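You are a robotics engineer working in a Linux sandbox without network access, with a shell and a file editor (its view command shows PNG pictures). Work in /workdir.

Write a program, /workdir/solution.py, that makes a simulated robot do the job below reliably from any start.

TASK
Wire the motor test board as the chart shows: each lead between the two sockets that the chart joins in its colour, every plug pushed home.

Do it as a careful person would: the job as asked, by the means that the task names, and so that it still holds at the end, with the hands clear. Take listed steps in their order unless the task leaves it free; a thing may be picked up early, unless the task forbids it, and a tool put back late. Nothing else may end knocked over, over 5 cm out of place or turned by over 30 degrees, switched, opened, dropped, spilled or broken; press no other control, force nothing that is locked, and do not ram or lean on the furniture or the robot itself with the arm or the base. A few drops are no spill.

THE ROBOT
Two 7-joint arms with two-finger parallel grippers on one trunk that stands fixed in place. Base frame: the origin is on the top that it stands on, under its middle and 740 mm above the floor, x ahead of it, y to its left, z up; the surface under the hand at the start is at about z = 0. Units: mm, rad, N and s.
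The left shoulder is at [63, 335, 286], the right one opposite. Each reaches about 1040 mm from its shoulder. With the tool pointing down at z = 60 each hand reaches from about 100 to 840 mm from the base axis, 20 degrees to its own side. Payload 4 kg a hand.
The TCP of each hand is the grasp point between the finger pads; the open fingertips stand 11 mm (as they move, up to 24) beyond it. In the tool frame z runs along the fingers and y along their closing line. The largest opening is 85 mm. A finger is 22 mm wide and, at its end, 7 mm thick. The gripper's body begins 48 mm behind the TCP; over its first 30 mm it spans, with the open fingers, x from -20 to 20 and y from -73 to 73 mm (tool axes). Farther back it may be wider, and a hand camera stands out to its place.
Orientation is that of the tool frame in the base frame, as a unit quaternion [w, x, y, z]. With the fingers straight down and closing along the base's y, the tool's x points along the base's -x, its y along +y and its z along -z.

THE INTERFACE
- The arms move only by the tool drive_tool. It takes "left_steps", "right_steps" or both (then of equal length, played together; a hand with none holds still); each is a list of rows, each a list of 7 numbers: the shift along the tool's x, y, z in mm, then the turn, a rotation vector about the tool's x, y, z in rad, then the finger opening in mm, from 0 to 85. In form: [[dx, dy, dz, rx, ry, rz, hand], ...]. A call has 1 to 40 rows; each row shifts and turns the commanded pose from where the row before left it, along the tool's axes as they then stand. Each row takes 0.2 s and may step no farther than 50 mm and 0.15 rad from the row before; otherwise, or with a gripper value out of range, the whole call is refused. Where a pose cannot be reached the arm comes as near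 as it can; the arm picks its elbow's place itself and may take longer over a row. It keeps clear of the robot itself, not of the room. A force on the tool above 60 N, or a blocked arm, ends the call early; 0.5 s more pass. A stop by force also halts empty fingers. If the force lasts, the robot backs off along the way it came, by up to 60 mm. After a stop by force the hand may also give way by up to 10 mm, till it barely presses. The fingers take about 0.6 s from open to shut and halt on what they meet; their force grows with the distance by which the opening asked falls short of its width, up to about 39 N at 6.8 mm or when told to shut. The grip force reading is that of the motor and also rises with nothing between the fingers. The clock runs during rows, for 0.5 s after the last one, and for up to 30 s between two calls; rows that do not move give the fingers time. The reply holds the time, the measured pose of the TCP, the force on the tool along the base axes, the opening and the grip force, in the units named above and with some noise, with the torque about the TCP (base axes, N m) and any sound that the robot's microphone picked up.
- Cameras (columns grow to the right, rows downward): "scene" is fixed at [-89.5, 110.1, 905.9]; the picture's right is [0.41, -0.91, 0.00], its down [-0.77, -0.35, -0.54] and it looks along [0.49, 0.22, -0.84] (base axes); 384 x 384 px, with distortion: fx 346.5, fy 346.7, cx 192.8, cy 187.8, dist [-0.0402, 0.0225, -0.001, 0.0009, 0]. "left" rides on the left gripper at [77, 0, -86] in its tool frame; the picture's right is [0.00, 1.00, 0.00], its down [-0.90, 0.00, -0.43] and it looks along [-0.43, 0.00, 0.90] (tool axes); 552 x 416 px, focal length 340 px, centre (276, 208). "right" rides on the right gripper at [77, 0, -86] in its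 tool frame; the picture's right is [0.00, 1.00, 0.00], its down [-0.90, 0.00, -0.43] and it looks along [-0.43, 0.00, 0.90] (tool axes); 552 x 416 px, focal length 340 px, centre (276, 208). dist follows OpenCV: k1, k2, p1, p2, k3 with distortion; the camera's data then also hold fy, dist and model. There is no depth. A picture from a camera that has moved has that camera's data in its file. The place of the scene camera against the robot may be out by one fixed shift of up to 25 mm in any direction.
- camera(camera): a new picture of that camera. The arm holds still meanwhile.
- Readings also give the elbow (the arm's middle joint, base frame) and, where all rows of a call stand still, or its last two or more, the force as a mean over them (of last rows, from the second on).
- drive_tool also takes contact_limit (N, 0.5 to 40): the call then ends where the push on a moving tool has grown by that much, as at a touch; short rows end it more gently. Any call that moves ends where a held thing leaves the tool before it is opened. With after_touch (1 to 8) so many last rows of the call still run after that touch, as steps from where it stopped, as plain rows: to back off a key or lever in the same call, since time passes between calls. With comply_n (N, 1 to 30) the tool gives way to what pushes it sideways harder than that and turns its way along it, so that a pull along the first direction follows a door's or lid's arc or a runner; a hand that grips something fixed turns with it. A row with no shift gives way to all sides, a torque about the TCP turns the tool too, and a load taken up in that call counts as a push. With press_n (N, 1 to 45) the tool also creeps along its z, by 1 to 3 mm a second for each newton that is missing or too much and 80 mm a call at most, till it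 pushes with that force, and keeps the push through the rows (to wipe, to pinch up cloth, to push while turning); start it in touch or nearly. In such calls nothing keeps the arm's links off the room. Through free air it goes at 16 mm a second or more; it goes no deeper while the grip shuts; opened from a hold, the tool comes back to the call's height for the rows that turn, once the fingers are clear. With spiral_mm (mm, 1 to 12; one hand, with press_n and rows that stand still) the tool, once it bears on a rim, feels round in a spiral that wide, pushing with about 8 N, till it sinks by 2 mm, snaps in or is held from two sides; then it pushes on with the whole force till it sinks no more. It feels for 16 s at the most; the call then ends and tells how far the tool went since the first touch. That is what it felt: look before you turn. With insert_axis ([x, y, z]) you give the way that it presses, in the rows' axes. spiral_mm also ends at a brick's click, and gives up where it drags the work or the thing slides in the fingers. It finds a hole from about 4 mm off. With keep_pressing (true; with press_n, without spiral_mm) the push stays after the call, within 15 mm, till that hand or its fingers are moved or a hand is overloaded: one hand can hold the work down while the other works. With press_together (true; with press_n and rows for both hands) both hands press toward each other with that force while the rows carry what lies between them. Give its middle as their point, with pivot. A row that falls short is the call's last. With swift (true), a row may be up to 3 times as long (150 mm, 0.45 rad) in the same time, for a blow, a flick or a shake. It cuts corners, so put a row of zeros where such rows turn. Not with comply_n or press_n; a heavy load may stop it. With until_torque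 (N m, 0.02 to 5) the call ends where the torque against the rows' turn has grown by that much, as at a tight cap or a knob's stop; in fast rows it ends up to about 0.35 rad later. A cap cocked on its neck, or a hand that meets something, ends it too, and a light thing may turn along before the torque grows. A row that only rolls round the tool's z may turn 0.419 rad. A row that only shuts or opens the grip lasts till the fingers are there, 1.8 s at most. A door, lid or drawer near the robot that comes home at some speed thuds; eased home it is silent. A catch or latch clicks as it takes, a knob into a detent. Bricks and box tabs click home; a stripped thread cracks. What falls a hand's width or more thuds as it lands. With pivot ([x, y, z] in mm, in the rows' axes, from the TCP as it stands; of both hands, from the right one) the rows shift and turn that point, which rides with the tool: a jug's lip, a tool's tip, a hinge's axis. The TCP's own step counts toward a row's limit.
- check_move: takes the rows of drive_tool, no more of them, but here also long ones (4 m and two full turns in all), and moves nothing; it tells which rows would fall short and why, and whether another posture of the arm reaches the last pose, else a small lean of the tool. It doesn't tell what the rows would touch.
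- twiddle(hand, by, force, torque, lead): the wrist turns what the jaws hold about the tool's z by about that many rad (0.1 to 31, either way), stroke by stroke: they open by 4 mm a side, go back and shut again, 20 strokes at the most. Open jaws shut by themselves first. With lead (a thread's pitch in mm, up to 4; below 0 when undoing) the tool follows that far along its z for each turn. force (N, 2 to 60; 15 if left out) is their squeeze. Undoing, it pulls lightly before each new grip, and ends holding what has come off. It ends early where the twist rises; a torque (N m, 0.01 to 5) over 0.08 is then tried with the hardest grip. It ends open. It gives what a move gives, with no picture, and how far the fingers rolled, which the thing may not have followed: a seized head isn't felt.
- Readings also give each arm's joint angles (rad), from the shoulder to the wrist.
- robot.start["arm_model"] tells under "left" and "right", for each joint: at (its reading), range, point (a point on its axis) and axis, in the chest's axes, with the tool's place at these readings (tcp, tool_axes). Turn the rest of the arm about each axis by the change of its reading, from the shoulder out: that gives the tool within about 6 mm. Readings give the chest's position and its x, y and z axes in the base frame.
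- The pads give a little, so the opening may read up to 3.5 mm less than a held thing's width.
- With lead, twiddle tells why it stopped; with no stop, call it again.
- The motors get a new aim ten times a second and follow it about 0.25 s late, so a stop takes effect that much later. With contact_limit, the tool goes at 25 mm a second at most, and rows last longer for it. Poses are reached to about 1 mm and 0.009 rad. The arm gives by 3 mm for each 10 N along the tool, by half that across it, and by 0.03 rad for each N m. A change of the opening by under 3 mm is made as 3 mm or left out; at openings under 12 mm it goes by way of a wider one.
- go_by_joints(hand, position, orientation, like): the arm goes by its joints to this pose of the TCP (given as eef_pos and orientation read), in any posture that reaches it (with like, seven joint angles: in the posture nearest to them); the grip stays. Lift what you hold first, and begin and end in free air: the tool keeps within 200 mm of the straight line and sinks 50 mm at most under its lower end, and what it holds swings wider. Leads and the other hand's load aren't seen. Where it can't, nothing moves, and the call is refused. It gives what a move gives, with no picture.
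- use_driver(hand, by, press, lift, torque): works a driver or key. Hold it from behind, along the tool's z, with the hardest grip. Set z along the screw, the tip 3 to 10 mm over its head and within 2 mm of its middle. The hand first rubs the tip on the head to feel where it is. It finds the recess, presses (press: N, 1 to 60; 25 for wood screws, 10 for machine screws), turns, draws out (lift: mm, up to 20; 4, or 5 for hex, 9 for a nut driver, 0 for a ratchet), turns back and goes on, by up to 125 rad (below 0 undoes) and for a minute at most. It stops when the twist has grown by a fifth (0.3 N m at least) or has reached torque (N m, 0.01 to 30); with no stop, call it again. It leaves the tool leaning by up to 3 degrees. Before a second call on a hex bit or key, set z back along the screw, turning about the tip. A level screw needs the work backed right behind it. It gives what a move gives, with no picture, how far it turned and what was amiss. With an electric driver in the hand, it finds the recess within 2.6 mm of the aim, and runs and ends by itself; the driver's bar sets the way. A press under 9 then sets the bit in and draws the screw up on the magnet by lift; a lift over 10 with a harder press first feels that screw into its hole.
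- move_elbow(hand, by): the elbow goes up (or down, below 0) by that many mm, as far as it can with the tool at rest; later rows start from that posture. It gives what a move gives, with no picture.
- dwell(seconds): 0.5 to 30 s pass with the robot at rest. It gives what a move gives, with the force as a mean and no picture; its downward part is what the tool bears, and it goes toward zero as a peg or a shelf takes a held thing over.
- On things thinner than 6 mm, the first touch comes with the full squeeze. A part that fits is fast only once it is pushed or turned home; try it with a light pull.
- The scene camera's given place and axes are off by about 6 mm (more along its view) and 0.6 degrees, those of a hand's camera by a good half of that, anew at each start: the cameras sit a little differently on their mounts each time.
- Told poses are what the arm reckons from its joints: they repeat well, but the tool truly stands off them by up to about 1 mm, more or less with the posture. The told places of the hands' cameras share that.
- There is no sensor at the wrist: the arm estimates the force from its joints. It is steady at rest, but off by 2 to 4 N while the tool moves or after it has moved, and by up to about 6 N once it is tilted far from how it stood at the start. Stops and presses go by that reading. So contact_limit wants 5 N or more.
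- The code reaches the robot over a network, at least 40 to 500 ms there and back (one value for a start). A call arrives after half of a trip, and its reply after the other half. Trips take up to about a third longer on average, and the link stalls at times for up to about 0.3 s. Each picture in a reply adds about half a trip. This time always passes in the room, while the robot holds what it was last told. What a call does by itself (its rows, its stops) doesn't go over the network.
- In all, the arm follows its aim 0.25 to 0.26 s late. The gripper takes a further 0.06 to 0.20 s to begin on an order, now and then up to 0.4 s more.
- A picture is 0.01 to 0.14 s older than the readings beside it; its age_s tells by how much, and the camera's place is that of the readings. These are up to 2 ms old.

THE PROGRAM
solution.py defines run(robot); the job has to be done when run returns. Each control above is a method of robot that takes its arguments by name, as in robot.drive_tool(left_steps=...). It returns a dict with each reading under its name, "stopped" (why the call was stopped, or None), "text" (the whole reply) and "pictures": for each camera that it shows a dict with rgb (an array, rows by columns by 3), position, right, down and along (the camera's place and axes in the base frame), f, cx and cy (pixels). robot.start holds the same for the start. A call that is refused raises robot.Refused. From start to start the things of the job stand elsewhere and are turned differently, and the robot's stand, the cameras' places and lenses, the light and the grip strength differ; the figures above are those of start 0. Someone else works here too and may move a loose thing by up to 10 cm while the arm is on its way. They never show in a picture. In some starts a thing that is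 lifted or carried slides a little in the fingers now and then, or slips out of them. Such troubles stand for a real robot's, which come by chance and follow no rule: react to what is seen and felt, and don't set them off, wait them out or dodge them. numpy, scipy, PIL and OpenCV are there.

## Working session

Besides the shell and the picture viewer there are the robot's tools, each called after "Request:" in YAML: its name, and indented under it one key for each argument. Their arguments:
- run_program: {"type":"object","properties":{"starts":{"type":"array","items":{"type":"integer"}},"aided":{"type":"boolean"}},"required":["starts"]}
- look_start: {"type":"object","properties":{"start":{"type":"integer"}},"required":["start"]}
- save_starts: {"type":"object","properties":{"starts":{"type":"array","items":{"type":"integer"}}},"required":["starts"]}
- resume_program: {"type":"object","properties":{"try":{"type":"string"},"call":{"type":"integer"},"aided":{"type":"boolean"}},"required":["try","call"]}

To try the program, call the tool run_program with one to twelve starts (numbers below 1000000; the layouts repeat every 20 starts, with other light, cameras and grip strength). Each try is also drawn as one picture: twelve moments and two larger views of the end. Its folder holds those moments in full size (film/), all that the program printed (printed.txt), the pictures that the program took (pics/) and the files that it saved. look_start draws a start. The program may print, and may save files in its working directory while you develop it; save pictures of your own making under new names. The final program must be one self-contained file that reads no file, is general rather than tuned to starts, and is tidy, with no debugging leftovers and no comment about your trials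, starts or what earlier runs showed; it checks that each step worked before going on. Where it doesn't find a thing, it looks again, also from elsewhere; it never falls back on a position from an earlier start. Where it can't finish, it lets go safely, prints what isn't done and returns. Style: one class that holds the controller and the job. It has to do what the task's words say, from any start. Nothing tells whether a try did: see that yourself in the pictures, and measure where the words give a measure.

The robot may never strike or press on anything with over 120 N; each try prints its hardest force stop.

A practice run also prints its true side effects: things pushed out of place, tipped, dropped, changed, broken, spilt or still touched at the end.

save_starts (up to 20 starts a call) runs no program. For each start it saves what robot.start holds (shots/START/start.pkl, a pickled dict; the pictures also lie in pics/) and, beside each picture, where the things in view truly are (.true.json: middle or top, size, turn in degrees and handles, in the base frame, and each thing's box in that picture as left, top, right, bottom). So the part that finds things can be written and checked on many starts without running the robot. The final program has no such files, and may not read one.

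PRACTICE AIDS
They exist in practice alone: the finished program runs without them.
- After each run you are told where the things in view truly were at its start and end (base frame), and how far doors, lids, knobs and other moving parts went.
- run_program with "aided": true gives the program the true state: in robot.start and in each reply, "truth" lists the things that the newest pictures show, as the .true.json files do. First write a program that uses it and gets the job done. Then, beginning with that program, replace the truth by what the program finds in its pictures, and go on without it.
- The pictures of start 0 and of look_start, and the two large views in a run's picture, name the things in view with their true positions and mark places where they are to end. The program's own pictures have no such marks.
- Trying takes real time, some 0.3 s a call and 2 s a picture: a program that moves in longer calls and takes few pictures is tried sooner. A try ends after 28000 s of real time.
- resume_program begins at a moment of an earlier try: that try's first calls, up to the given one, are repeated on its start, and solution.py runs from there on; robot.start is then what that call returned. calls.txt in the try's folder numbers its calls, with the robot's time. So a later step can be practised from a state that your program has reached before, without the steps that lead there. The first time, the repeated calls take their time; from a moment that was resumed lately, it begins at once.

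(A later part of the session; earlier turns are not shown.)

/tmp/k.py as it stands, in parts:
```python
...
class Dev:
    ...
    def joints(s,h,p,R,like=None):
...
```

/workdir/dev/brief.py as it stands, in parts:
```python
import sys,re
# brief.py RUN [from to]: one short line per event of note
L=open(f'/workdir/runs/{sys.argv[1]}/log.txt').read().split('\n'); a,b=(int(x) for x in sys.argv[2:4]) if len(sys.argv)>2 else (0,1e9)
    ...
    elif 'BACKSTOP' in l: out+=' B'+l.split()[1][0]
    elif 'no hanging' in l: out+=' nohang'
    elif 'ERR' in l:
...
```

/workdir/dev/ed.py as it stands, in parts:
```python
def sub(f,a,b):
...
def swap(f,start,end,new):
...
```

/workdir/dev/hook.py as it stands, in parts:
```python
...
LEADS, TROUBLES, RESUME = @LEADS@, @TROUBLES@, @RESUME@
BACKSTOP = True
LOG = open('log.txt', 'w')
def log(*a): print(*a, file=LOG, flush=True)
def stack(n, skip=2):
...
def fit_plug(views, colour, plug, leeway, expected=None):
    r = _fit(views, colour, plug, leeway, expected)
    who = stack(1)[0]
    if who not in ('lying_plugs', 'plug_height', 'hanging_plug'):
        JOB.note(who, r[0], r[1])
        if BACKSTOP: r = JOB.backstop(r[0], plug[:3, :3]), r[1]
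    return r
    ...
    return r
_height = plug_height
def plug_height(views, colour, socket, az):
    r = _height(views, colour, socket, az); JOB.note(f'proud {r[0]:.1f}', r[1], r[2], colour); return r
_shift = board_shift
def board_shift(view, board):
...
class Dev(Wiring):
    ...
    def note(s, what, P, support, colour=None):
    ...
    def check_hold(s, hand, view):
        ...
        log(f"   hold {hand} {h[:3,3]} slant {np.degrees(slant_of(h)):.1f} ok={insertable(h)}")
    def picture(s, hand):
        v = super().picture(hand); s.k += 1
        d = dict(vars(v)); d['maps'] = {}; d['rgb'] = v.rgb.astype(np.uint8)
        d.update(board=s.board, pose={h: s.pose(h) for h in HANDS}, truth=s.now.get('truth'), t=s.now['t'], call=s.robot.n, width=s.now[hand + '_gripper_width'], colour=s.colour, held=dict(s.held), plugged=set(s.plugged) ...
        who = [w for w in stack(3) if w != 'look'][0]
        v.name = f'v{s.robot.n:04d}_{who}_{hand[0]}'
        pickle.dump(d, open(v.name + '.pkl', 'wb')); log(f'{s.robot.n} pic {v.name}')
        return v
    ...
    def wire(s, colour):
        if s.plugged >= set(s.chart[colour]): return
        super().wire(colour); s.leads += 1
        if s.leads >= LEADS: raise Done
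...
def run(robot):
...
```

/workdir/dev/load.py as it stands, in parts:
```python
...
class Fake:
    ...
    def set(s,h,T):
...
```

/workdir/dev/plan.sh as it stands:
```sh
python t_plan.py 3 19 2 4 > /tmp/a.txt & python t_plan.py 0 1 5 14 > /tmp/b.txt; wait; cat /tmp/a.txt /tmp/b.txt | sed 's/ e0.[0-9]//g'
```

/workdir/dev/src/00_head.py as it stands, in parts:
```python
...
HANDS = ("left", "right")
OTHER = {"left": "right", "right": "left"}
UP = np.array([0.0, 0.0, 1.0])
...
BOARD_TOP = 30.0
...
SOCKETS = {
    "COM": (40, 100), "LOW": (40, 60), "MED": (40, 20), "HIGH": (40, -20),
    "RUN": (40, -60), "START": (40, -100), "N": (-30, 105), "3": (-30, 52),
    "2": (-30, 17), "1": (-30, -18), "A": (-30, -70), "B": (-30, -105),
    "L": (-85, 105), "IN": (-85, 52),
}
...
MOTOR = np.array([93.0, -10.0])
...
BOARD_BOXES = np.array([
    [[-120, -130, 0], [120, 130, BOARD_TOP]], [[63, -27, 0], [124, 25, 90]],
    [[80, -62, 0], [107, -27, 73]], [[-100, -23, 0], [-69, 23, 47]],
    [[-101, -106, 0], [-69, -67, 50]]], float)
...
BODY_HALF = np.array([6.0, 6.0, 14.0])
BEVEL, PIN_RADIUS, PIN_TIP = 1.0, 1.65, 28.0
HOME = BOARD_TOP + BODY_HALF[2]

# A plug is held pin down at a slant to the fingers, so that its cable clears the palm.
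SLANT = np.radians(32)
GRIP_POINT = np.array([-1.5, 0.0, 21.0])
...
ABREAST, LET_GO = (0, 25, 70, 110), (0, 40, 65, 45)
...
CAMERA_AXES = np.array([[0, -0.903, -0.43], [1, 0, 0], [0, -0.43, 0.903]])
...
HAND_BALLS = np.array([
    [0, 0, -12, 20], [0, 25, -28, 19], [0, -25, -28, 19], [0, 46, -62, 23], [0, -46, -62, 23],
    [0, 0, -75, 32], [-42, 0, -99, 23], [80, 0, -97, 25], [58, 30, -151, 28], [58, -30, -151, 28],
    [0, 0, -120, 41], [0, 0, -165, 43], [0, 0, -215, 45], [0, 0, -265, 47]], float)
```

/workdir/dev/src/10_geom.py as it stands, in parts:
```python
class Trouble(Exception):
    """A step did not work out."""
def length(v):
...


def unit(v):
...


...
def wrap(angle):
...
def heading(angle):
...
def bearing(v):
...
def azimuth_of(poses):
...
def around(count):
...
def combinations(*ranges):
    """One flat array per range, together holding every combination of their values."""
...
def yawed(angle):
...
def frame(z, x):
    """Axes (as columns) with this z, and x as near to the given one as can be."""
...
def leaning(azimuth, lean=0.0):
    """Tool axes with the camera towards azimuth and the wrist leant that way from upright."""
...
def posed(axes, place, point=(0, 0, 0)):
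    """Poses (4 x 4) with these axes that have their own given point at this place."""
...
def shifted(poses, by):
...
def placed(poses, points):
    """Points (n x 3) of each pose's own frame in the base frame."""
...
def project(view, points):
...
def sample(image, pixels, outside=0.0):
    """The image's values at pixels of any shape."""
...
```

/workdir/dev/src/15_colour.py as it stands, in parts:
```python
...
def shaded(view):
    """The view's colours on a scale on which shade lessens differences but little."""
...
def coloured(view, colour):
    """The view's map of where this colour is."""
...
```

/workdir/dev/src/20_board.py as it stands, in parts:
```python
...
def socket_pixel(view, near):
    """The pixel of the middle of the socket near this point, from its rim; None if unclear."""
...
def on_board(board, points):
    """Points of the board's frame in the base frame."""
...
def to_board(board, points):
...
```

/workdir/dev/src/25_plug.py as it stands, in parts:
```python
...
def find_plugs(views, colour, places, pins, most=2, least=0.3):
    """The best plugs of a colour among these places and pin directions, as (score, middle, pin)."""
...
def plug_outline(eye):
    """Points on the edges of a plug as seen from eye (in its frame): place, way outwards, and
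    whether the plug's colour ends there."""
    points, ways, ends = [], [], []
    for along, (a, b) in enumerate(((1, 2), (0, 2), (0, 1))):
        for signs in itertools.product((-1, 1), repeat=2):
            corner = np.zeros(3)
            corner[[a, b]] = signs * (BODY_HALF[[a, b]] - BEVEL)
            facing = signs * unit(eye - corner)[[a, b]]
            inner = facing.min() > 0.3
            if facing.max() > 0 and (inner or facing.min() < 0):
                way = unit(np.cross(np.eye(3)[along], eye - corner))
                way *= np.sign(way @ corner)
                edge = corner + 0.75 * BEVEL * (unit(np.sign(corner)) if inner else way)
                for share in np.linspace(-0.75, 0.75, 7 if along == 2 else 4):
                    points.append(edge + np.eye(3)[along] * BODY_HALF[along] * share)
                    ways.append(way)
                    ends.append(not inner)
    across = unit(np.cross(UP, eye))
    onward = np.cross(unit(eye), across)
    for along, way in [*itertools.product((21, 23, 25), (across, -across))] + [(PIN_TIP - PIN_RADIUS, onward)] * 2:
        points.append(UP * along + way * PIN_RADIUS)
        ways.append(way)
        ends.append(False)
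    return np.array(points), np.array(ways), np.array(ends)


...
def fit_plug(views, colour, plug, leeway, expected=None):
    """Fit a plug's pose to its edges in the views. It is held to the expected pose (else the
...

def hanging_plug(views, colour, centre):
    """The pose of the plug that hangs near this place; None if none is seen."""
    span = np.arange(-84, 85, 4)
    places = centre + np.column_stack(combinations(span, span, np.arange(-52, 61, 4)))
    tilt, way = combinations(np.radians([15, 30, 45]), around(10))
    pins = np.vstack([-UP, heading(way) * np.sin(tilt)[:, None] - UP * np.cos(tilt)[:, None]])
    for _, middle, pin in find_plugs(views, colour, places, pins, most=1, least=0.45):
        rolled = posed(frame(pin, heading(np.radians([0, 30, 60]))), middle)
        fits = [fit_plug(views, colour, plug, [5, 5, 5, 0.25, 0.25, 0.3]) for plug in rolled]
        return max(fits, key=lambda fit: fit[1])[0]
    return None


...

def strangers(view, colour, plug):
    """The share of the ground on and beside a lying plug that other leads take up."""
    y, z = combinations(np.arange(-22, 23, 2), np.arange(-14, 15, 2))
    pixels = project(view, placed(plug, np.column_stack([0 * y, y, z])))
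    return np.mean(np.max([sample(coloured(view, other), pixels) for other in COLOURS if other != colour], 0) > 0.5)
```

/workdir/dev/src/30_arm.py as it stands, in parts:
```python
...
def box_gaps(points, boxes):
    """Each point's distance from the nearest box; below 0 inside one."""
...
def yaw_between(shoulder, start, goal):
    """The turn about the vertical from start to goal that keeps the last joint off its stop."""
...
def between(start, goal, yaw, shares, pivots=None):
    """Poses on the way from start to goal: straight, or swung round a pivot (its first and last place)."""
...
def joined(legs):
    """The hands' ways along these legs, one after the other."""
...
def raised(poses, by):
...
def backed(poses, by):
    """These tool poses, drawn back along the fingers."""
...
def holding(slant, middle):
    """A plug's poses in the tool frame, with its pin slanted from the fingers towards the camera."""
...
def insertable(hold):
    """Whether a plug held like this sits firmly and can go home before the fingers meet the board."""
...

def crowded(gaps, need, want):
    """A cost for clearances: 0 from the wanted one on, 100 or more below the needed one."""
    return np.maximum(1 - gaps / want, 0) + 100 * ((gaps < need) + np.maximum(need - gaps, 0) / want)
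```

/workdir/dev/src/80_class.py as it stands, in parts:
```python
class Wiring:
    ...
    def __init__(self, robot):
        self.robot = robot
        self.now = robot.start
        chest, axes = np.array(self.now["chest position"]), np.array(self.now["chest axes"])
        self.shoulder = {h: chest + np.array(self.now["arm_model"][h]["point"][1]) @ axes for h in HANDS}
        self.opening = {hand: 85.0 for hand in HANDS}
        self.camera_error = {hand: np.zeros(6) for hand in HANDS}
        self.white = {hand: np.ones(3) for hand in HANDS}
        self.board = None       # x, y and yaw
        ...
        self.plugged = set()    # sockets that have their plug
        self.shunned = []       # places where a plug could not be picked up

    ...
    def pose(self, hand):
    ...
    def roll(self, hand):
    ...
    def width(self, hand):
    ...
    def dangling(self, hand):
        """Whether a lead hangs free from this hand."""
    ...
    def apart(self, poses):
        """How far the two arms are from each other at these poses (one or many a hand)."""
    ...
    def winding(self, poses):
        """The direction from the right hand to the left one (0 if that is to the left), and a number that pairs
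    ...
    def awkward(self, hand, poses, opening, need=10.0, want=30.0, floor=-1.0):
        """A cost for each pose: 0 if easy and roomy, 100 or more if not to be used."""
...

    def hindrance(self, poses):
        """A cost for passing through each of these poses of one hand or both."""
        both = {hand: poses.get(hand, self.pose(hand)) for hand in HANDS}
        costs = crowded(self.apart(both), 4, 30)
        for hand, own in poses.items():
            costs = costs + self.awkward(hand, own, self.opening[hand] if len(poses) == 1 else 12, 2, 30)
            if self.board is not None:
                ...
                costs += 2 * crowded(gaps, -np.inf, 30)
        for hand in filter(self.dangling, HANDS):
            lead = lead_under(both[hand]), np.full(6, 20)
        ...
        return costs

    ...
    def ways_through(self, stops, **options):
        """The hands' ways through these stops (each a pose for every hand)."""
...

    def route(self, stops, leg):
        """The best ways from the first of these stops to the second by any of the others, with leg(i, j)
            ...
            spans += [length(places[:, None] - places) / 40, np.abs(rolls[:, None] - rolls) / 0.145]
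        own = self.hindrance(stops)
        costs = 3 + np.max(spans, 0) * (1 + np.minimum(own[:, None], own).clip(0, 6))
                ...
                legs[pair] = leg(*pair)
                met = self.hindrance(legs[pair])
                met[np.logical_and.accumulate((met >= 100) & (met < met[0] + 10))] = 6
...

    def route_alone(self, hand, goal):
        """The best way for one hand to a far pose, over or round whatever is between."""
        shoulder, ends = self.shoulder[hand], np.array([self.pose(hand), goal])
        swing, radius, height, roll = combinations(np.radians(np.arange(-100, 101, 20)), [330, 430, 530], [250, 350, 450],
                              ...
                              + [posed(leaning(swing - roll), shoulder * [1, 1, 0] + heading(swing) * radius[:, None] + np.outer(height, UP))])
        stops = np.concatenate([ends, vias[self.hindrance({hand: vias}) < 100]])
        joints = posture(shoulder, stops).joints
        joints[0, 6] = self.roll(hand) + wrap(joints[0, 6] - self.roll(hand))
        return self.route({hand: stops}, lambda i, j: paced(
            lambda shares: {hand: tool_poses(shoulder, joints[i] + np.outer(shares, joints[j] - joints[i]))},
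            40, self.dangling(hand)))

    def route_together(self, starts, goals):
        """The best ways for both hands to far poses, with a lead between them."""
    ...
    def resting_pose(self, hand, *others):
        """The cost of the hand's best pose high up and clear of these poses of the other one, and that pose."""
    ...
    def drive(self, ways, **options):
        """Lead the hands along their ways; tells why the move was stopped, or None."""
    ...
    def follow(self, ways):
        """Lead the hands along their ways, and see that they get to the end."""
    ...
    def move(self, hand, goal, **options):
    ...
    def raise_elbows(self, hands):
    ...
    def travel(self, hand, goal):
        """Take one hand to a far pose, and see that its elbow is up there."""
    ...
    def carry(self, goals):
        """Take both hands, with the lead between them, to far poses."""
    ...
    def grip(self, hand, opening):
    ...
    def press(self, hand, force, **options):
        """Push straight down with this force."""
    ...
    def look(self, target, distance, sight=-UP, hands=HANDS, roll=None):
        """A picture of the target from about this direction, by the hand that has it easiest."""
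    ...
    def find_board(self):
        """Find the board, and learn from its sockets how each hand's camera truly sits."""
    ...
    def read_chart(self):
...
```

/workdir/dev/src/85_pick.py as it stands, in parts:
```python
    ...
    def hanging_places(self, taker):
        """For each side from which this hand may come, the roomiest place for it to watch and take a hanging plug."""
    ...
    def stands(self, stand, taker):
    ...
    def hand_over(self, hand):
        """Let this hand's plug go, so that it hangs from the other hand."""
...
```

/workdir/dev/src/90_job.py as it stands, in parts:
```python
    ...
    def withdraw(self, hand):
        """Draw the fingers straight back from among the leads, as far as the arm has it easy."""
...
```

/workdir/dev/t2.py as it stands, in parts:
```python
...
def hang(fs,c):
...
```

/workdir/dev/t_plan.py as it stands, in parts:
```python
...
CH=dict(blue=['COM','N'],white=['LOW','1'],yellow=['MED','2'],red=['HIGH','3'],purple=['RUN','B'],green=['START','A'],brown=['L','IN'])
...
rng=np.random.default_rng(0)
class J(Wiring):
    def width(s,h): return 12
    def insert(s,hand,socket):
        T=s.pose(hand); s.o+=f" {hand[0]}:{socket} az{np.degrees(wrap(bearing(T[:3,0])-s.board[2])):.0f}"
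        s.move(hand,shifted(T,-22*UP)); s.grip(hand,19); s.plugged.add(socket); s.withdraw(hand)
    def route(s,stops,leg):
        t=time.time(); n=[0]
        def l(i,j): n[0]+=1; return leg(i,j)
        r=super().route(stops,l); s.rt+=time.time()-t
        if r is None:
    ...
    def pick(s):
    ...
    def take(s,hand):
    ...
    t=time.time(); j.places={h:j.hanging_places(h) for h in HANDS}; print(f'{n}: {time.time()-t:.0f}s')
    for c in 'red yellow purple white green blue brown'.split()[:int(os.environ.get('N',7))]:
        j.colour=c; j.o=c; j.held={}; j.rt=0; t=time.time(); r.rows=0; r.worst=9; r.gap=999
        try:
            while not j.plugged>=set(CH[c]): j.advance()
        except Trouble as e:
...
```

View /workdir/view/a.png

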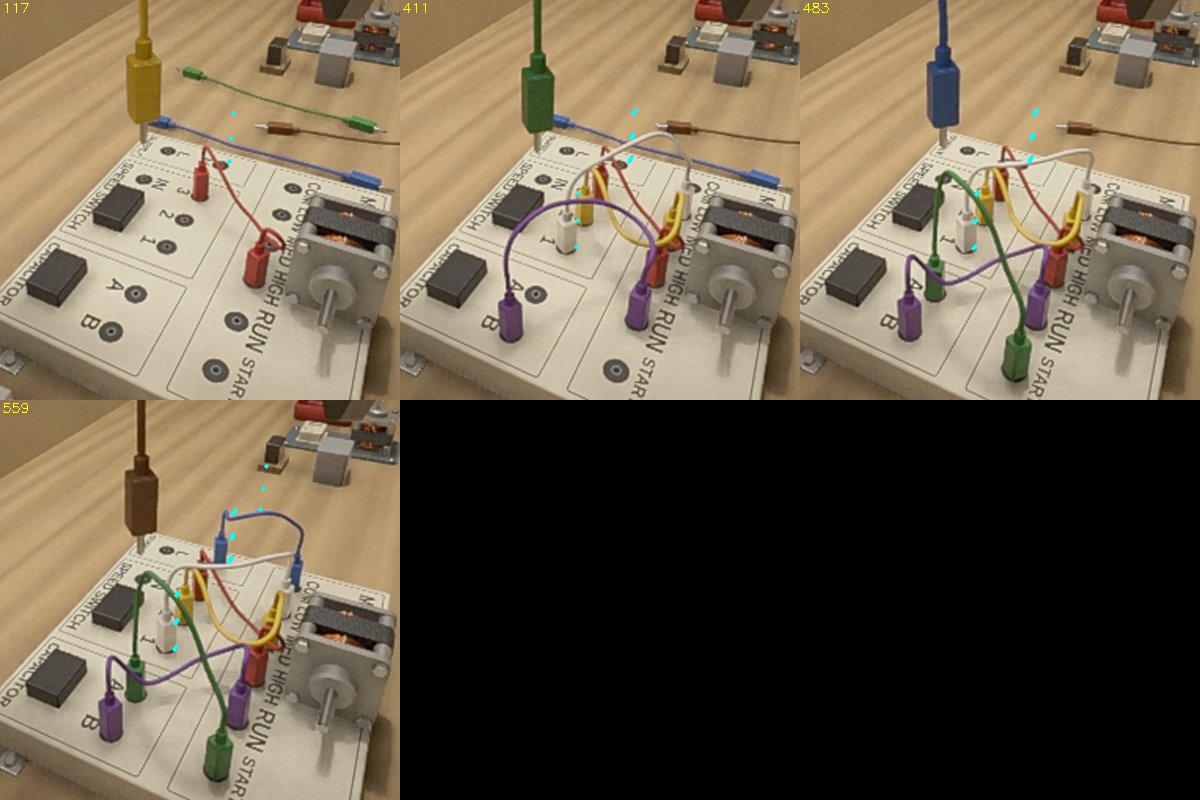

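```bash
cd /workdir/dev; export OMP_NUM_THREADS=1; python - <<'E'
from ed import *
sub('src/00_head.py',"BEVEL, PIN_RADIUS, PIN_TIP = 1.0, 1.65, 28.0\nHOME = BOARD_TOP + BODY_HALF[2]\n","BEVEL, COLLAR_RADIUS, PIN_RADIUS, PIN_TIP = 1.0, 3.3, 1.65, 28.0\n")
sub('src/25_plug.py','''    return np.array(points), np.array(ways), np.array(ends)
''','''    for along, way in itertools.product((-19.5, -21), (across, -across)):
        points.append(UP * along + way * COLLAR_RADIUS)
        ways.append(way)
        ends.append(False)
    return np.array(points), np.array(ways), np.array(ends)
''')
swap('src/25_plug.py',"def hanging_plug(","def strangers(",'''def cable_behind(views, colour, plug):
    """How clearly (0 to 1) the views show a cable leaving the back of a plug."""
    bends = np.array([0, *(np.multiply.outer([0.15, 0.3], np.exp(1j * around(8)))).ravel()])
    along = np.arange(4, 25, 4)
    sideways = np.outer(bends, along)
    points = placed(plug, np.stack([sideways.real, sideways.imag, 0 * sideways.real - 22 - along], -1))
    scores = []
    for view in views:
        across = 4.5 * unit(np.cross(plug[:3, 2], plug[:3, 3] - view.position))
        middle, *flanks = (sample(shaded(view), project(view, points + side * across)) for side in (0, -1, 1))
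        contrast = np.minimum(*(length(middle - flank) for flank in flanks))
        scores.append(np.tanh(contrast) * sample(coloured(view, colour), project(view, points)))
    return np.mean(scores, (0, 2)).max()


def hanging_plug(views, colour, centre):
    """The pose of the plug that hangs near this place; None if none is seen."""
    span = np.arange(-84, 85, 4)
    places = centre + np.column_stack(combinations(span, span, np.arange(-52, 61, 4)))
    tilt, way = combinations(np.radians([15, 30, 45]), around(10))
    pins = np.vstack([-UP, heading(way) * np.sin(tilt)[:, None] - UP * np.cos(tilt)[:, None]])
    best, found = 1.15, None
    for score, middle, pin in find_plugs(views, colour, places, pins, most=4, least=0.45):
        for plug in posed(frame(pin, heading(np.radians([0, 30, 60]))), middle):
            plug, support = fit_plug(views, colour, plug, [5, 5, 5, 0.25, 0.25, 0.3])
            merit = score + 1.5 * support + cable_behind(views, colour, plug) / 2 - length(middle - centre) / 300
            if merit > best:
                best, found = merit, plug
    return found


def standing_plug(views, colour, socket, azimuths=np.radians(np.arange(0, 90, 10))):
    """The pose of the plug that stands in a socket, and how far it is from home."""
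    options = []
    for azimuth in azimuths:
        plugs = posed(frame(-UP, heading(azimuth)), socket + np.outer(BODY_HALF[2] + np.arange(-1, 16, 0.5), UP))
        scores = 0
        for view in views:
            points, ways, ends = plug_outline((view.position - plugs[0, :3, 3]) @ plugs[0, :3, :3])
            seen = points[:, 2] <= BODY_HALF[2]
            inner, outer = (project(view, placed(plugs, (points + side * ways)[seen])) for side in (-1, 1))
            steps = length(sample(shaded(view), inner) - sample(shaded(view), outer))
            own, beyond = (sample(coloured(view, colour), pixels) for pixels in (inner, outer))
            scores += np.mean(steps / (steps + 1.5) * (0.3 + own) - 0.3 * beyond * ends[seen] * (colour != "white"), 1)
        options.append((scores.max(), plugs[scores.argmax()]))
    plug, _ = fit_plug(views, colour, max(options, key=lambda option: option[0])[1], [0.4, 0.4, 1.5, 0.02, 0.02, 0.1])
    return plug, plug[2, 3] - socket[2] - BODY_HALF[2]


def socket_empty(views, socket):
    """Whether the views show the dark face of a socket, with no plug on it."""
    rings = socket + np.multiply.outer([4.5, 12], heading(around(12)))
    shades = [sample(view.rgb.max(2), project(view, rings)) for view in views]
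    return any(socket_pixel(view, socket) is not None and np.mean(inner < 0.65 * np.median(outer)) > 0.9
               for view, (inner, outer) in zip(views, shades))


def cable_points(views, colours, board):
    """Places over the board where all views see a lead of one of these colours."""
    places = on_board(board, np.column_stack(combinations(np.arange(-130, 81, 2.5), np.arange(-150, 151, 2.5),
                                                          np.arange(BOARD_TOP + 2, 165, 2.5))))
    found = [np.zeros((0, 3))]
    for colour in colours:
        own = places
        for view in views:
            own = own[sample(coloured(view, colour), project(view, own)) > 0.4]
        found.append(own)
    return np.unique(np.round(np.concatenate(found) / 6), axis=0) * 6


''')
sub('src/30_arm.py',"def crowded(",'''def snagging(cables, tips):
    """How far pins with their tips at these places reach below the cables beside them."""
    near = length(tips[..., None, :2] - cables[:, :2]) < 13
    return np.max(near * (cables[:, 2] + 5 - tips[..., None, 2]), -1, initial=0)


def crushing(cables, poses):
    """How far a hand that comes down to these poses presses the cables down, as a cost."""
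    beside = cables[:, None] - placed(poses, HAND_BALLS[:8, :3])[..., None, :, :]
    under = length(beside[..., :2]) < HAND_BALLS[:8, 3]
    depths = np.max(under * (beside[..., 2] + HAND_BALLS[:8, 3] / 2), -1, initial=0)
    return np.tanh(depths.sum(-1) / 2500) * 2


def crowded(''')
open('/workdir/dev/src/90_job.py','w').write('''
    # Planning how it is plugged in

    def seats(self, hand, socket, azimuths=around(36)):
        """Tool poses that have the hand's plug home in a socket, and what each costs."""
        plugs = posed(frame(-UP, heading(azimuths)), self.socket(socket) + UP * BODY_HALF[2])
        poses = plugs @ np.linalg.inv(self.held.get(hand, holding(SLANT, GRIP_POINT)))
        costs = sum(self.awkward(hand, backed(poses, by), 19, 1, 14, BOARD_TOP) for by in (0, 70))
        return poses, costs + crushing(self.cables, poses)

    def clear_shift(self, hand, socket, seat):
        """The shift from a seat to where a plug can be lowered with no cable under it."""
        radius, way = combinations([0, 10, 20, 30], around(16))
        shifts = heading(way) * radius[:, None]
        places = self.socket(socket) + shifts
        cables = length(places[:, None, :2] - self.cables[:, :2]).min(1, initial=99)
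        plugs = np.min([length(places - self.socket(other)) for other in self.plugged - {socket}] + [99 + radius], 0)
        costs = (4 * crowded(cables, -np.inf, 22) + crowded(plugs, 20, 26) + radius / 60
                 + crowded(box_gaps(to_board(self.board, places), BOARD_BOXES[1:]), 10, 16)
                 + self.awkward(hand, shifted(seat, shifts + 20 * UP), 12, 2, 14, BOARD_TOP))
        return shifts[costs.argmin()] * (costs.min() < 100)

    def waiting_poses(self, seat):
        """Poses behind or beside a hand at its seat, for the hand with the lead's other plug; and their costs."""
        aside, slope, turn, lean = combinations(np.radians(np.arange(-90, 91, 30)), np.radians([30, 45, 60]),
                                                np.radians(np.arange(-90, 91, 30)), np.radians([15, 32]))
        way = azimuth_of(seat) + np.pi + aside
        places = placed(seat, GRIP_POINT[None]) + 130 * (heading(way) * np.cos(slope)[:, None] + np.outer(np.sin(slope), UP))
        costs = (aside ** 2 + turn ** 2) / 3 + abs(slope - 0.9) + snagging(self.cables, places - PIN_TIP * UP) / 20
        return posed(leaning(way + turn, lean), places, GRIP_POINT), costs

    def turning(self, hand, starts, seats, first):
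        """What it costs to bring a lead's second plug round the first one, from starts to seats."""
        yaws = yaw_between(self.shoulder[hand], starts, seats)
        before, after = (bearing(poses[..., :3, 3] - self.socket(first)) for poses in (starts, seats))
        facing = wrap(azimuth_of(starts) - before) + yaws - wrap(after - before)
        return facing ** 2 / 4 + np.abs(yaws) / 3 + 100 * (np.abs(facing) > 3.7)

    def second_way(self, hand, start, socket, first):
        """The best way for a lead's second plug round the first one and down beside its socket; or None."""
        anchor = self.socket(first) + UP * BODY_HALF[2]

        def highest(pose, share):
            away = placed(pose, GRIP_POINT[None])[0] - anchor
            return shifted(pose, UP * (share * np.sqrt(max(TETHER ** 2 - away[:2] @ away[:2], 60 ** 2)) - away[2]))

        seats, costs = self.seats(hand, socket)
        costs += self.turning(hand, start, seats, first)
        best, found = 50, None
        for index, share in itertools.product(np.argsort(costs), (1, 0.75)):
            if costs[index] < best - 0.5:
                low = shifted(seats[index], self.clear_shift(hand, socket, seats[index]) + 22 * UP)
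                stops = [{hand: stop} for stop in (start, highest(start, share), highest(low, share), low)]
                legs = [self.ways(goals, starts, step=12, pivot=anchor) for starts, goals in zip(stops, stops[1:])]
                tips = placed(legs[1][hand], GRIP_POINT[None])[:, 0] - PIN_TIP * UP
                cost = (costs[index] + self.awkward(hand, joined(legs)[hand], 12, 2, 14, BOARD_TOP).max() / 2
                        + snagging(self.cables, tips).max() / 20 + 1 - share)
                if cost < best:
                    best, found = cost, joined(legs)
        return found

    def beginnings(self):
        """The ways to begin plugging in: cost, hand, its socket and the other's, and both hands' poses."""
        sockets = self.chart[self.colour]
        for hand, (first, second) in itertools.product(HANDS, (sockets, sockets[::-1])):
            other = OTHER[hand]
            seats, seat_costs = self.seats(hand, first)
            goals, goal_costs = self.seats(other, second)
            for seat, seat_cost in zip(seats[seat_costs < 100], seat_costs[seat_costs < 100]):
                waits, costs = self.waiting_poses(seat)
                costs += (seat_cost + length(waits[:, :3, 3] - self.socket(second)) / 150
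                          + (goal_costs + self.turning(other, waits[:, None], goals, first)).min(1))
                likely = np.argsort(costs)[:120]
                waits = waits[likely]
                costs = costs[likely] + self.awkward(other, waits, 12) + crowded(
                    np.minimum(*(self.apart({hand: backed(seat, by), other: waits}) for by in (0, 70))), 10, 40)
                for index in np.argsort(costs)[:4]:
                    yield costs[index], hand, first, second, {hand: seat, other: waits[index]}

    def make_plan(self):
        """Choose how the lead is plugged in and, to suit that, where each hand takes its hanging plug."""
        windings = {hand: self.winding(places.abreast) for hand, places in self.places.items()}
        plans = []
        for cost, hand, first, second, poses in self.beginnings():
            direction, number = self.winding(poses)
            plan = SimpleNamespace(cost=cost, hand=hand, first=first, second=second, poses=poses, hang={}, last=[])
            for taker, (directions, numbers) in windings.items():
                places = self.places[taker]
                costs = places.costs / 2 + np.abs(directions - direction) / 3 + 3 * (numbers != number)
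                plan.cost += costs.min()
                plan.hang[taker] = places.centres[costs.argmin()], places.azimuths[costs.argmin()]
                plan.last += [taker] * int(numbers[costs.argmin()] == number)
            plans.append(plan)
        for self.plan in sorted((plan for plan in plans if plan.cost < 50 and plan.last), key=lambda plan: plan.cost):
            if self.workable(self.plan):
                return
        raise Trouble(f"no way to bring the {self.colour} lead to its sockets")

    def workable(self, plan):
        """Whether there are free ways for all that a plan needs."""
        other = OTHER[plan.hand]
        stops = [self.stands(ABREAST, taker) for taker in plan.last] + [raised(plan.poses, OVERHEAD)]
        self.plugged.add(plan.first)
        ways = self.second_way(other, plan.poses[other], plan.second, plan.first)
        self.plugged.remove(plan.first)
        if not ways or self.hindrance(raised(plan.poses, np.linspace(30, OVERHEAD, 4))).max() >= 100:
            return False
        retreat = self.retreat(plan.hand, plan.poses)[-1]
        _, rest = self.resting_pose(plan.hand, *ways[other][::-3])
        return (self.route_alone(plan.hand, rest, {**plan.poses, plan.hand: retreat})
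                and all(self.route_together(*ends) for ends in itertools.combinations(stops, 2)))

    def retreat(self, hand, poses):
        """A hand's way straight back from a seat, as far as the arm has it easy."""
        way = backed(poses[hand], np.arange(0, 151, 15)[:, None])
        easy = self.awkward(hand, way, 19) + crowded(self.apart({**poses, hand: way}), 10, 30) < 1
        easy[:5] = True
        return way[np.logical_and.accumulate(easy)]

    # Plugging it in

    def plug_first(self):
        hand, socket, poses = self.plan.hand, self.plan.first, self.plan.poses
        turns = np.radians(np.arange(-20, 21, 5))
        seats, costs = self.seats(hand, socket, azimuth_of(poses[hand]) + turns)
        seat = seats[np.argmin(costs + 3 * np.abs(turns) + crowded(self.apart({**poses, hand: seats}), 5, 40))]
        shift = self.clear_shift(hand, socket, seat)
        low = {hand: shifted(seat, shift + 22 * UP), OTHER[hand]: shifted(poses[OTHER[hand]], shift / 2 + 10 * UP)}
        if self.hindrance(raised(low, [10, OVERHEAD - 22])).max() >= 100:
            low = raised({**poses, hand: seat}, 22)
        self.carry(raised(poses, OVERHEAD))
        self.check_holds()
        self.follow(self.ways_through([self.poses(), raised(low, OVERHEAD - 22), low], step=15))
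        self.insert(hand, socket)

    def plug_second(self, hand, socket, first):
        self.check_holds()
        ways = self.second_way(hand, self.pose(hand), socket, first)
        if not ways:
            raise Trouble(f"no way to bring the {self.colour} plug to {socket}")
        self.rest(OTHER[hand], *ways[hand][::-3])
        self.follow(ways)
        self.insert(hand, socket)

    def check_holds(self):
        for hand in self.held:
            self.check_hold(hand, self.picture(hand))
            if not insertable(self.held[hand]):
                raise Trouble(f"the {self.colour} plug has shifted in the fingers")

    def hover(self, hand, place):
        """Set the held plug upright with its tip just over a place."""
        plug = posed(frame(-UP, self.pose(hand)[:3, 0]), place + UP * (PIN_TIP + 5))
        self.move(hand, plug @ np.linalg.inv(self.held[hand]), step=6)

    def tip(self, hand):
        return placed(self.pose(hand) @ self.held[hand], UP[None] * PIN_TIP)[0]

    def set_in(self, hand, socket):
        """Bring the pin into the socket. A touch on the rim tells how far from the camera it truly is."""
        self.hover(hand, self.socket(socket))
        view = self.picture(hand)
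        self.check_hold(hand, view)
        if not insertable(self.held[hand]):
            raise Trouble(f"the {self.colour} plug has shifted in the fingers")
        place = self.socket(socket) + board_shift(view, self.board)
        self.hover(hand, place)
        self.drive(self.ways({hand: shifted(self.pose(hand), -11 * UP)}, step=2), contact_limit=6)
        if place[2] - self.tip(hand)[2] < 4:
            self.press(hand, 15, spiral_mm=6)

    def push_home(self, hand, socket, forces):
        """Press the plug down, harder each time, till it is home; gives how far from home it is left."""
        for force in forces:
            self.press(hand, force)
            view = self.picture(hand)
            place = self.socket(socket) + board_shift(view, self.board)
            _, proud = standing_plug([view], self.colour, place, [azimuth_of(self.pose(hand))])
            if proud < 0.6 or proud > 10:
                break
        return proud

    def insert(self, hand, socket):
        """Set the plug into the socket beside it, push it home and let go."""
        self.raise_elbows([hand])
        self.set_in(hand, socket)
        if self.push_home(hand, socket, (26, 35, 44)) > 10:
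            raise Trouble(f"the {self.colour} plug has not found socket {socket}")
        self.leave(hand, socket)

    def leave(self, hand, socket):
        """Let go of a plug in its socket, and draw the fingers back from among the leads."""
        self.grip(hand, 19)
        self.plugged.add(socket)
        self.standing = None
        self.follow({hand: self.retreat(hand, self.poses())})

    # Checking and mending

    def inspect(self):
        """Look the board over: see how each plug stands, and where the cables run."""
        target = on_board(self.board, [-5, 0, 50])
        views = [self.look(target, 280, yawed(self.board[2]) @ [ahead, aside, -1])
                 for ahead, aside in ((0.1, 0.7), (0.75, 0), (0.1, -0.7))]
        begun = [colour for colour in self.chart if colour == self.colour or self.plugged & set(self.chart[colour])]
        self.standing = {socket: standing_plug(views, colour, self.socket(socket))
                         for colour in begun for socket in self.chart[colour]
                         if socket in self.plugged and not socket_empty(views, self.socket(socket))}
        self.plugged = set(self.standing)
        self.cables = cable_points(views, [colour for colour in begun if colour != "white"], self.board)

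    def regrip(self, socket):
        """Take a plug again as it stands in its socket; gives the hand that has it."""
        plug, proud = self.standing[socket]
        quarter, turn = combinations(around(4), np.radians([0, -10, 10, -20, 20]))
        options = []
        for hand in HANDS:
            self.plugged.remove(socket)
            seats, costs = self.seats(hand, socket, azimuth_of(plug) + quarter + turn)
            self.plugged.add(socket)
            costs += 5 * np.abs(turn) + [3 * sum(length(seat[:3, 3] - place) < 3 for place in self.shunned) for seat in seats]
            options.append((costs.min(), hand, seats[costs.argmin()]))
        cost, hand, seat = min(options, key=lambda option: option[0])
        if cost >= 100:
            raise Trouble(f"the plug in socket {socket} cannot be reached")
        self.shunned.append(seat[:3, 3])
        seat = shifted(seat, proud * UP)
        way = self.retreat(hand, {hand: seat, OTHER[hand]: self.resting_pose(OTHER[hand], seat)[1]})
        self.rest(OTHER[hand], *way)
        self.opening[hand] = 24.0
        self.travel(hand, way[-1])
        self.standing = None
        if not self.drive(self.ways({hand: seat}, step=5), contact_limit=12):
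            self.grip(hand, 0)
        if not 10 < self.width(hand) < 13.5:
            self.leave(hand, socket)
            raise Trouble(f"the fingers missed the plug in socket {socket}")
        self.held[hand] = holding(SLANT, GRIP_POINT)
        return hand

    def unplug(self, socket):
        """Pull a plug out; it stays in the hand, which is given."""
        hand = self.regrip(socket)
        self.drive(self.ways({hand: shifted(self.pose(hand), 34 * UP)}, step=2))
        self.check_hold(hand, self.picture(hand))
        if self.tip(hand)[2] < BOARD_TOP + 2:
            self.leave(hand, socket)
            raise Trouble(f"the plug in socket {socket} does not come out")
        self.plugged.remove(socket)
        return hand

    def mend(self, socket):
        """Press a plug that is not home; if that was tried, pull it out to set it in afresh."""
        self.mended.append(socket)
        if self.mended.count(socket) % 2:
            hand = self.regrip(socket)
            self.push_home(hand, socket, (35, 44))
            self.leave(hand, socket)
        else:
            self.unplug(socket)

    # The job

    def faults(self, colour):
        """The sockets of a lead that lack their plug, or whose plug was not home when last seen."""
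        return [socket for socket in self.chart[colour]
                if socket not in self.plugged or self.standing and self.standing[socket][1] > PROUD]

    def advance(self):
        """Do the next step with the lead in work."""
        sockets = self.chart[self.colour]
        done = [socket for socket in sockets if socket in self.plugged]
        unfit = [hand for hand, hold in self.held.items() if not insertable(hold)]
        if len(self.held) == 2:
            if unfit or list(self.held)[-1] not in self.plan.last:
                self.hand_over((unfit or self.plan.last)[0])
            else:
                self.plug_first()
        elif self.held and not done:
            self.take(OTHER[next(iter(self.held))])
        elif self.held and not unfit:
            self.plug_second(*self.held, *set(sockets) - set(done), *done)
        elif self.held:
            self.put_down()
        elif self.standing is None:
            self.inspect()
        elif len(done) == 2:
            self.mend(self.faults(self.colour)[0])
        elif done:
            hand = self.unplug(*done)
            self.move(hand, shifted(self.pose(hand), 60 * UP), step=12)
            self.make_plan()
        else:
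            self.make_plan()
            self.pick()

    def put_down(self):
        raise RuntimeError("put down")

    def regroup(self):
        """After a trouble: see what the hands still hold, and bring them clear."""
        self.overview = []
        for hand in HANDS:
            if self.opening[hand] == 0 and self.width(hand) < 8:
                self.grip(hand, 22)
        for hand in HANDS:
            if self.pose(hand)[2, 3] < 100:
                self.drive(self.ways({hand: shifted(self.pose(hand), 30 * UP)}, step=10))

    def wire(self, colour):
        """Work on a lead till both its plugs are seen to be home."""
        self.colour, self.shunned = colour, []
        troubles = 0
        while troubles < 6 and (self.standing is None or self.faults(colour)):
            try:
                self.advance()
            except Trouble as trouble:
                print(f"{trouble}; trying again")
                troubles += 1
                self.regroup()

    def work(self):
        self.find_board()
        self.read_chart()
        self.places = {hand: self.hanging_places(hand) for hand in HANDS}
        # Sockets by the motor need the room, and a white cable cannot be told from the board.
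        order = sorted(self.chart, key=lambda colour: (
            colour == "white", min(length(MOTOR - SOCKETS[socket]) for socket in self.chart[colour])))
        for colour in order:
            self.wire(colour)
        for hand in HANDS:
            self.rest(hand)
''')
sub('src/00_head.py',"\n# A plug is held pin down","# How far from home a plug may stand, how far apart a lead's plugs may be, and the height that clears the cables.\nPROUD, TETHER, OVERHEAD = 1.5, 140.0, 125.0\n\n# A plug is held pin down")
sub('src/80_class.py',"        self.shunned = []       # places where a plug could not be picked up","""        self.standing = {}      # socket: its plug's pose and how far it is from home; None once that may have changed
        self.cables = np.zeros((0, 3))      # points on the plugged leads
        self.shunned = []       # places where a plug of the lead in work could not be taken
        self.mended = []        # sockets whose plug needed mending, once for each time""")
sub('src/80_class.py','''    def hindrance(self, poses):
        """A cost for passing through each of these poses of one hand or both."""
        both = {hand: poses.get(hand, self.pose(hand)) for hand in HANDS}''','''    def hindrance(self, poses, others=None):
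        """A cost for passing through each of these poses of one hand or both."""
        both = {**(others or self.poses()), **poses}''')
sub('src/80_class.py',"self.awkward(hand, own, self.opening[hand] if len(poses) == 1 else 12, 2, 30)","self.awkward(hand, own, 12 if len(poses) == 2 or others else self.opening[hand], 2, 30)")
sub('src/80_class.py',"        for hand in filter(self.dangling, HANDS):","        for hand in filter(self.dangling, () if others else HANDS):")
sub('src/80_class.py',"def route(self, stops, leg):","def route(self, stops, leg, others=None):")
sub('src/80_class.py',"own = self.hindrance(stops)","own = self.hindrance(stops, others)")
sub('src/80_class.py',"met = self.hindrance(legs[pair])","met = self.hindrance(legs[pair], others)")
sub('src/80_class.py','''    def route_alone(self, hand, goal):
        """The best way for one hand to a far pose, over or round whatever is between."""
        shoulder, ends = self.shoulder[hand], np.array([self.pose(hand), goal])''','''    def route_alone(self, hand, goal, starts=None):
        """The best way for one hand to a far pose, over or round whatever is between."""
        shoulder, ends = self.shoulder[hand], np.array([(starts or self.poses())[hand], goal])''')
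sub('src/80_class.py',"vias[self.hindrance({hand: vias}) < 100]","vias[self.hindrance({hand: vias}, starts) < 100]")
sub('src/80_class.py',"        joints[0, 6] = self.roll(hand) + wrap(joints[0, 6] - self.roll(hand))","        if not starts:\n            joints[0, 6] = self.roll(hand) + wrap(joints[0, 6] - self.roll(hand))")
sub('src/80_class.py',"            40, self.dangling(hand)))","            40, self.dangling(hand)), starts)")
sub('t_plan.py',"s.move(hand,shifted(T,-22*UP)); s.grip(hand,19); s.plugged.add(socket); s.withdraw(hand)","s.hover(hand,s.socket(socket)); s.move(hand,shifted(s.pose(hand),-19*UP)); s.leave(hand,socket)\n    def check_holds(s): pass")
sub('t_plan.py',"    def route(s,stops,leg):","    def route(s,stops,leg,others=None):")
sub('t_plan.py',"super().route(stops,l)","super().route(stops,l,others)")
sub('t_plan.py',"'red yellow purple white green blue brown'","os.environ.get('O','red yellow purple green blue brown white')")
sub('t_plan.py',"            while not j.plugged>=set(CH[c]): j.advance()","""            j.standing={}
            while not j.plugged>=set(CH[c]): j.advance()
            for ahead, aside in ((0.1, 0.7), (0.75, 0), (0.1, -0.7)): j.look(on_board(j.board, [-5, 0, 50]), 280, yawed(j.board[2]) @ [ahead, aside, -1])
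            a,b=(j.socket(x) for x in CH[c]); u=np.linspace(0,np.pi,40)[:,None]; j.cables=np.vstack([j.cables,(a+b)/2+(a-b)/2*np.cos(u)+UP*36+np.sin(u)*(UP*45+np.cross(UP,unit(a-b))*rng.uniform(-45,45))])""")
sub('t_plan.py',"    def width(s,h): return 12","    def width(s,h): return 12\n    def picture(s,h): s.o+=f\" {h[0]}{np.degrees(np.arccos(-(s.pose(h)[:3,:3]@CAMERA_AXES@unit([0,-.15,1]))[2])):.0f}\"")
sub('hook.py','''_height = plug_height
def plug_height(views, colour, socket, az):
    r = _height(views, colour, socket, az); JOB.note(f'proud {r[0]:.1f}', r[1], r[2], colour); return r''','''_height = standing_plug
def standing_plug(views, colour, socket, *az):
    r = _height(views, colour, socket, *az)
    if az: JOB.note(f'proud {r[1]:.1f}', r[0], 0, colour)
    return r''')
sub('hook.py',"'plug_height'","'standing_plug'")
sub('hook.py',"BACKSTOP = True","BACKSTOP = False")
sub('hook.py',"    def picture(s, hand):","""    def inspect(s):
        super().inspect(); log('   inspect', ' '.join(f'{k}:{v[1]:.1f}' for k, v in s.standing.items()), len(s.cables))
    def clear_shift(s, *a):
        r = super().clear_shift(*a)
        if stack(1)[0] == 'plug_first': log('   column', r)
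        return r
    def picture(s, hand):""")
sub('hook.py',"plan=s.plan","plan=s.plan, cables=s.cables")
sub('hook.py',"        if s.plugged >= set(s.chart[colour]): return\n","        if not s.faults(colour) and s.standing is not None: return\n")
sub('brief.py',"    elif 'no hanging'","    elif l.startswith('   inspect'): out+=l[10:]\n    elif 'no hanging'")
E
python t_hang.py 013_start0 013_start3 | sed 's/ [01]\.[0-9/.]*//g' > /tmp/h.txt & WHY=1 python t_plan.py 16 2 > /tmp/a.txt; wait; cat /tmp/h.txt /tmp/a.txt | cut -c1-400
```

```text
51red e1.1 t3/1 | 70red e2.3 t1/0 | 119yel e0.7 t3/1 | 136yel e2.9 t6/7 | 165yel e0.9 t21/21 | 231pur | 252pur | 274pur | 337whi e1.1 t3/2 | 360whi e0.7 t0/1 | 413gre | 434gre | 485blu e0.7 t2/2 | 504blu e1.0 t1/2 | 561bro e1.3 t2/2 | 580bro e0.6 t1/2 |s
51red e1.2 t2/2 | 70red e3.3 t7/5 | 90red e2.1 t5/4 | 168yel e1.4 t3/2 | 186yel e0.7 t2/2 | 202yel e3.1 t3/2 | 220yel e0.9 t28/29 | 273pur | 296pur | 367whi e1.2 t3/2 | 386whi e1.6 t8/7 |s
16: 7s
  red r:3 az-60 l:HIGH az-130 TROUBLE no room for the right hand rest c6.1 rows270 ease0.10 3s/1
stops 122 hind [5.51 0.  ] legs 267
   right [ 270.96  -43.95  137.34   64.6  -727.4   355.9 ] az [150. -90.] roll [-0.72  0.  ] ease [0.38 0.45] room [ 10.17 237.97]
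stops 112 hind [5.51 0.  ] legs 260
   right [ 270.96  -43.95  137.34   64.6  -727.4   355.9 ] az [150. -90.] roll [-0.72  0.  ] ease [0.38 0.45] room [ 10.17 237.97]
stops 110 hind [5.51 0.  ] legs 259
   right [ 270.96  -43.95  137.34   64.6  -727.4   355.9 ] az [150. -90.] roll [-0.72  0.  ] ease [0.38 0.45] room [ 10.17 237.97]
stops 108 hind [4.41 0.  ] legs 253
   right [ 270.88  -30.26  150.06   64.6  -727.4   355.9 ] az [140. -90.] roll [-0.71  0.  ] ease [0.52 0.45] room [ 17.47 237.97]
stops 126 hind [3.74 0.  ] legs 258
   right [ 264.79  -25.15  162.78   64.6  -727.4   355.9 ] az [140. -90.] roll [-0.72  0.  ] ease [0.54 0.45] room [ 12.3  237.97]
stops 119 hind [3.74 0.  ] legs 254
   right [ 264.79  -25.15  162.78   64.6  -727.4   355.9 ] az [140. -90.] roll [-0.72  0.  ] ease [0.54 0.45] room [ 12.3  237.97]
stops 112 hind [7.13 0.  ] legs 259
   right [ 281.47  -58.88  111.9    64.6  -727.4   355.9 ] az [160. -90.] roll [-0.67  0.  ] ease [0.22 0.45] room [ 15.33 237.97]
stops 108 hind [7.13 0.  ] legs 256
   right [ 281.47  -58.88  111.9    64.6  -727.4   355.9 ] az [160. -90.] roll [-0.67  0.  ] ease [0.22 0.45] room [ 15.33 237.97]
stops 109 hind [3.74 0.  ] legs 251
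   right [ 264.79  -25.15  162.78   64.6  -727.4   355.9 ] az [140. -90.] roll [-0.72  0.  ] ease [0.54 0.45] room [ 12.3  237.97]
  yellow NONE267 NONE260 NONE259 NONE253 NONE258 NONE254 NONE259 NONE256 NONE251 l:MED az160 r:2 az-50 r35 l25 l35 c8.9 rows491 ease0.11 20s/16
  purple l:B az70 r:RUN az-70 r35 l25 l35 c5.2 rows387 ease0.03 7s/4
  green l:A az70 r:START az-50 r35 l25 l35 c3.6 rows357 ease0.18 6s/2
  blue l:N az50 r:COM az20 r35 l25 l35 c3.1 rows335 ease0.07 8s/2
  brown r:IN az-30 l:L az10 l35 l25 l35 c4.3 rows306 ease0.24 9s/2
  white l:LOW az160 r:1 az-30 r35 l25 l35 c10.5 rows462 ease0.12 18s/14
2: 7s
  red r:HIGH az-125 l:3 az115 l35 r25 l35 c5.8 rows348 ease0.00 6s/3
  yellow r:2 az-35 l:MED az115 l35 r25 l35 c5.6 rows424 ease0.16 7s/4
  purple r:B az-15 l:RUN az-95 l35 r28 l35 c4.8 rows363 ease0.19 6s/2
  green l:A az75 r:START az-35 l35 r25 l35 c3.0 rows330 ease0.18 7s/2
  blue l:N az125 r:COM az-25 l35 r25 l35 c2.8 rows347 ease0.18 9s/3
  brown r:IN az-25 l:L az125 l35 r25 l35 c3.0 rows343 ease0.18 10s/4
stops 31 hind [216.5    0.24] legs 59
   right [ 368.68  205.77  137.34  392.25 -245.61  445.7 ] az [140.   106.67] roll [-1.06 -1.6 ] ease [0.14 0.19] room [40.74 34.05]
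stops 31 hind [170.37   0.24] legs 59
   right [ 369.55  193.21  124.62  392.25 -245.61  445.7 ] az [150.   106.67] roll [-1.11 -1.6 ] ease [0.28 0.19] room [30.09 34.05]
stops 31 hind [183.25   0.24] legs 59
   right [ 376.44  189.24  111.9   392.25 -245.61  445.7 ] az [150.   106.67] roll [-1.11 -1.6 ] ease [0.29 0.19] room [22.08 34.05]
stops 35 hind [172.7    0.24] legs 111
   right [ 362.67  197.19  137.34  392.25 -245.61  445.7 ] az [150.   106.67] roll [-1.12 -1.6 ] ease [0.26 0.19] room [35.8  34.05]
stops 32 hind [258.29   0.24] legs 99
   right [ 381.19  207.09  124.62  392.25 -245.61  445.7 ] az [130.   106.67] roll [-0.99 -1.6 ] ease [0.05 0.19] room [31.75 34.05]
stops 32 hind [257.05   0.24] legs 61
   right [ 370.97  219.27  150.06  392.25 -245.61  445.7 ] az [130.   106.67] roll [-1.03 -1.6 ] ease [0.01 0.19] room [48.45 34.05]
stops 33 hind [216.5    0.24] legs 105
   right [ 368.68  205.77  137.34  392.25 -245.61  445.7 ] az [140.   106.67] roll [-1.06 -1.6 ] ease [0.14 0.19] room [40.74 34.05]
stops 34 hind [172.7    0.24] legs 65
   right [ 362.67  197.19  137.34  392.25 -245.61  445.7 ] az [150.   106.67] roll [-1.12 -1.6 ] ease [0.26 0.19] room [35.8  34.05]
stops 32 hind [245.88   0.24] legs 101
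   right [ 376.08  213.18  137.34  392.25 -245.61  445.7 ] az [130.   106.67] roll [-1.01 -1.6 ] ease [0.03 0.19] room [41.62 34.05]
stops 35 hind [231.06   0.24] legs 118
   right [ 374.77  200.66  124.62  392.25 -245.61  445.7 ] az [140.   106.67] roll [-1.05 -1.6 ] ease [0.16 0.19] room [31.75 34.05]
stops 32 hind [231.06   0.24] legs 99
   right [ 374.77  200.66  124.62  392.25 -245.61  445.7 ] az [140.   106.67] roll [-1.05 -1.6 ] ease [0.16 0.19] room [31.75 34.05]
stops 29 hind [245.88   0.24] legs 95
   right [ 376.08  213.18  137.34  392.25 -245.61  445.7 ] az [130.   106.67] roll [-1.01 -1.6 ] ease [0.03 0.19] room [41.62 34.05]
stops 142 hind [0. 0.] legs 256
   left [ 23.9  178.14 293.3  367.68 156.03 297.  ] az [165.  93.] roll [ 0.56 -1.3 ] ease [0.26 0.41] room [ 44.85 183.48]
  white NONE59 NONE59 NONE59 NONE111 NONE99 NONE61 NONE105 NONE65 NONE101 NONE118 NONE99 NONE95 NONE256 TROUBLE no free way for the left hand travel<take c11.4 rows151 ease0.07 19s/13
```

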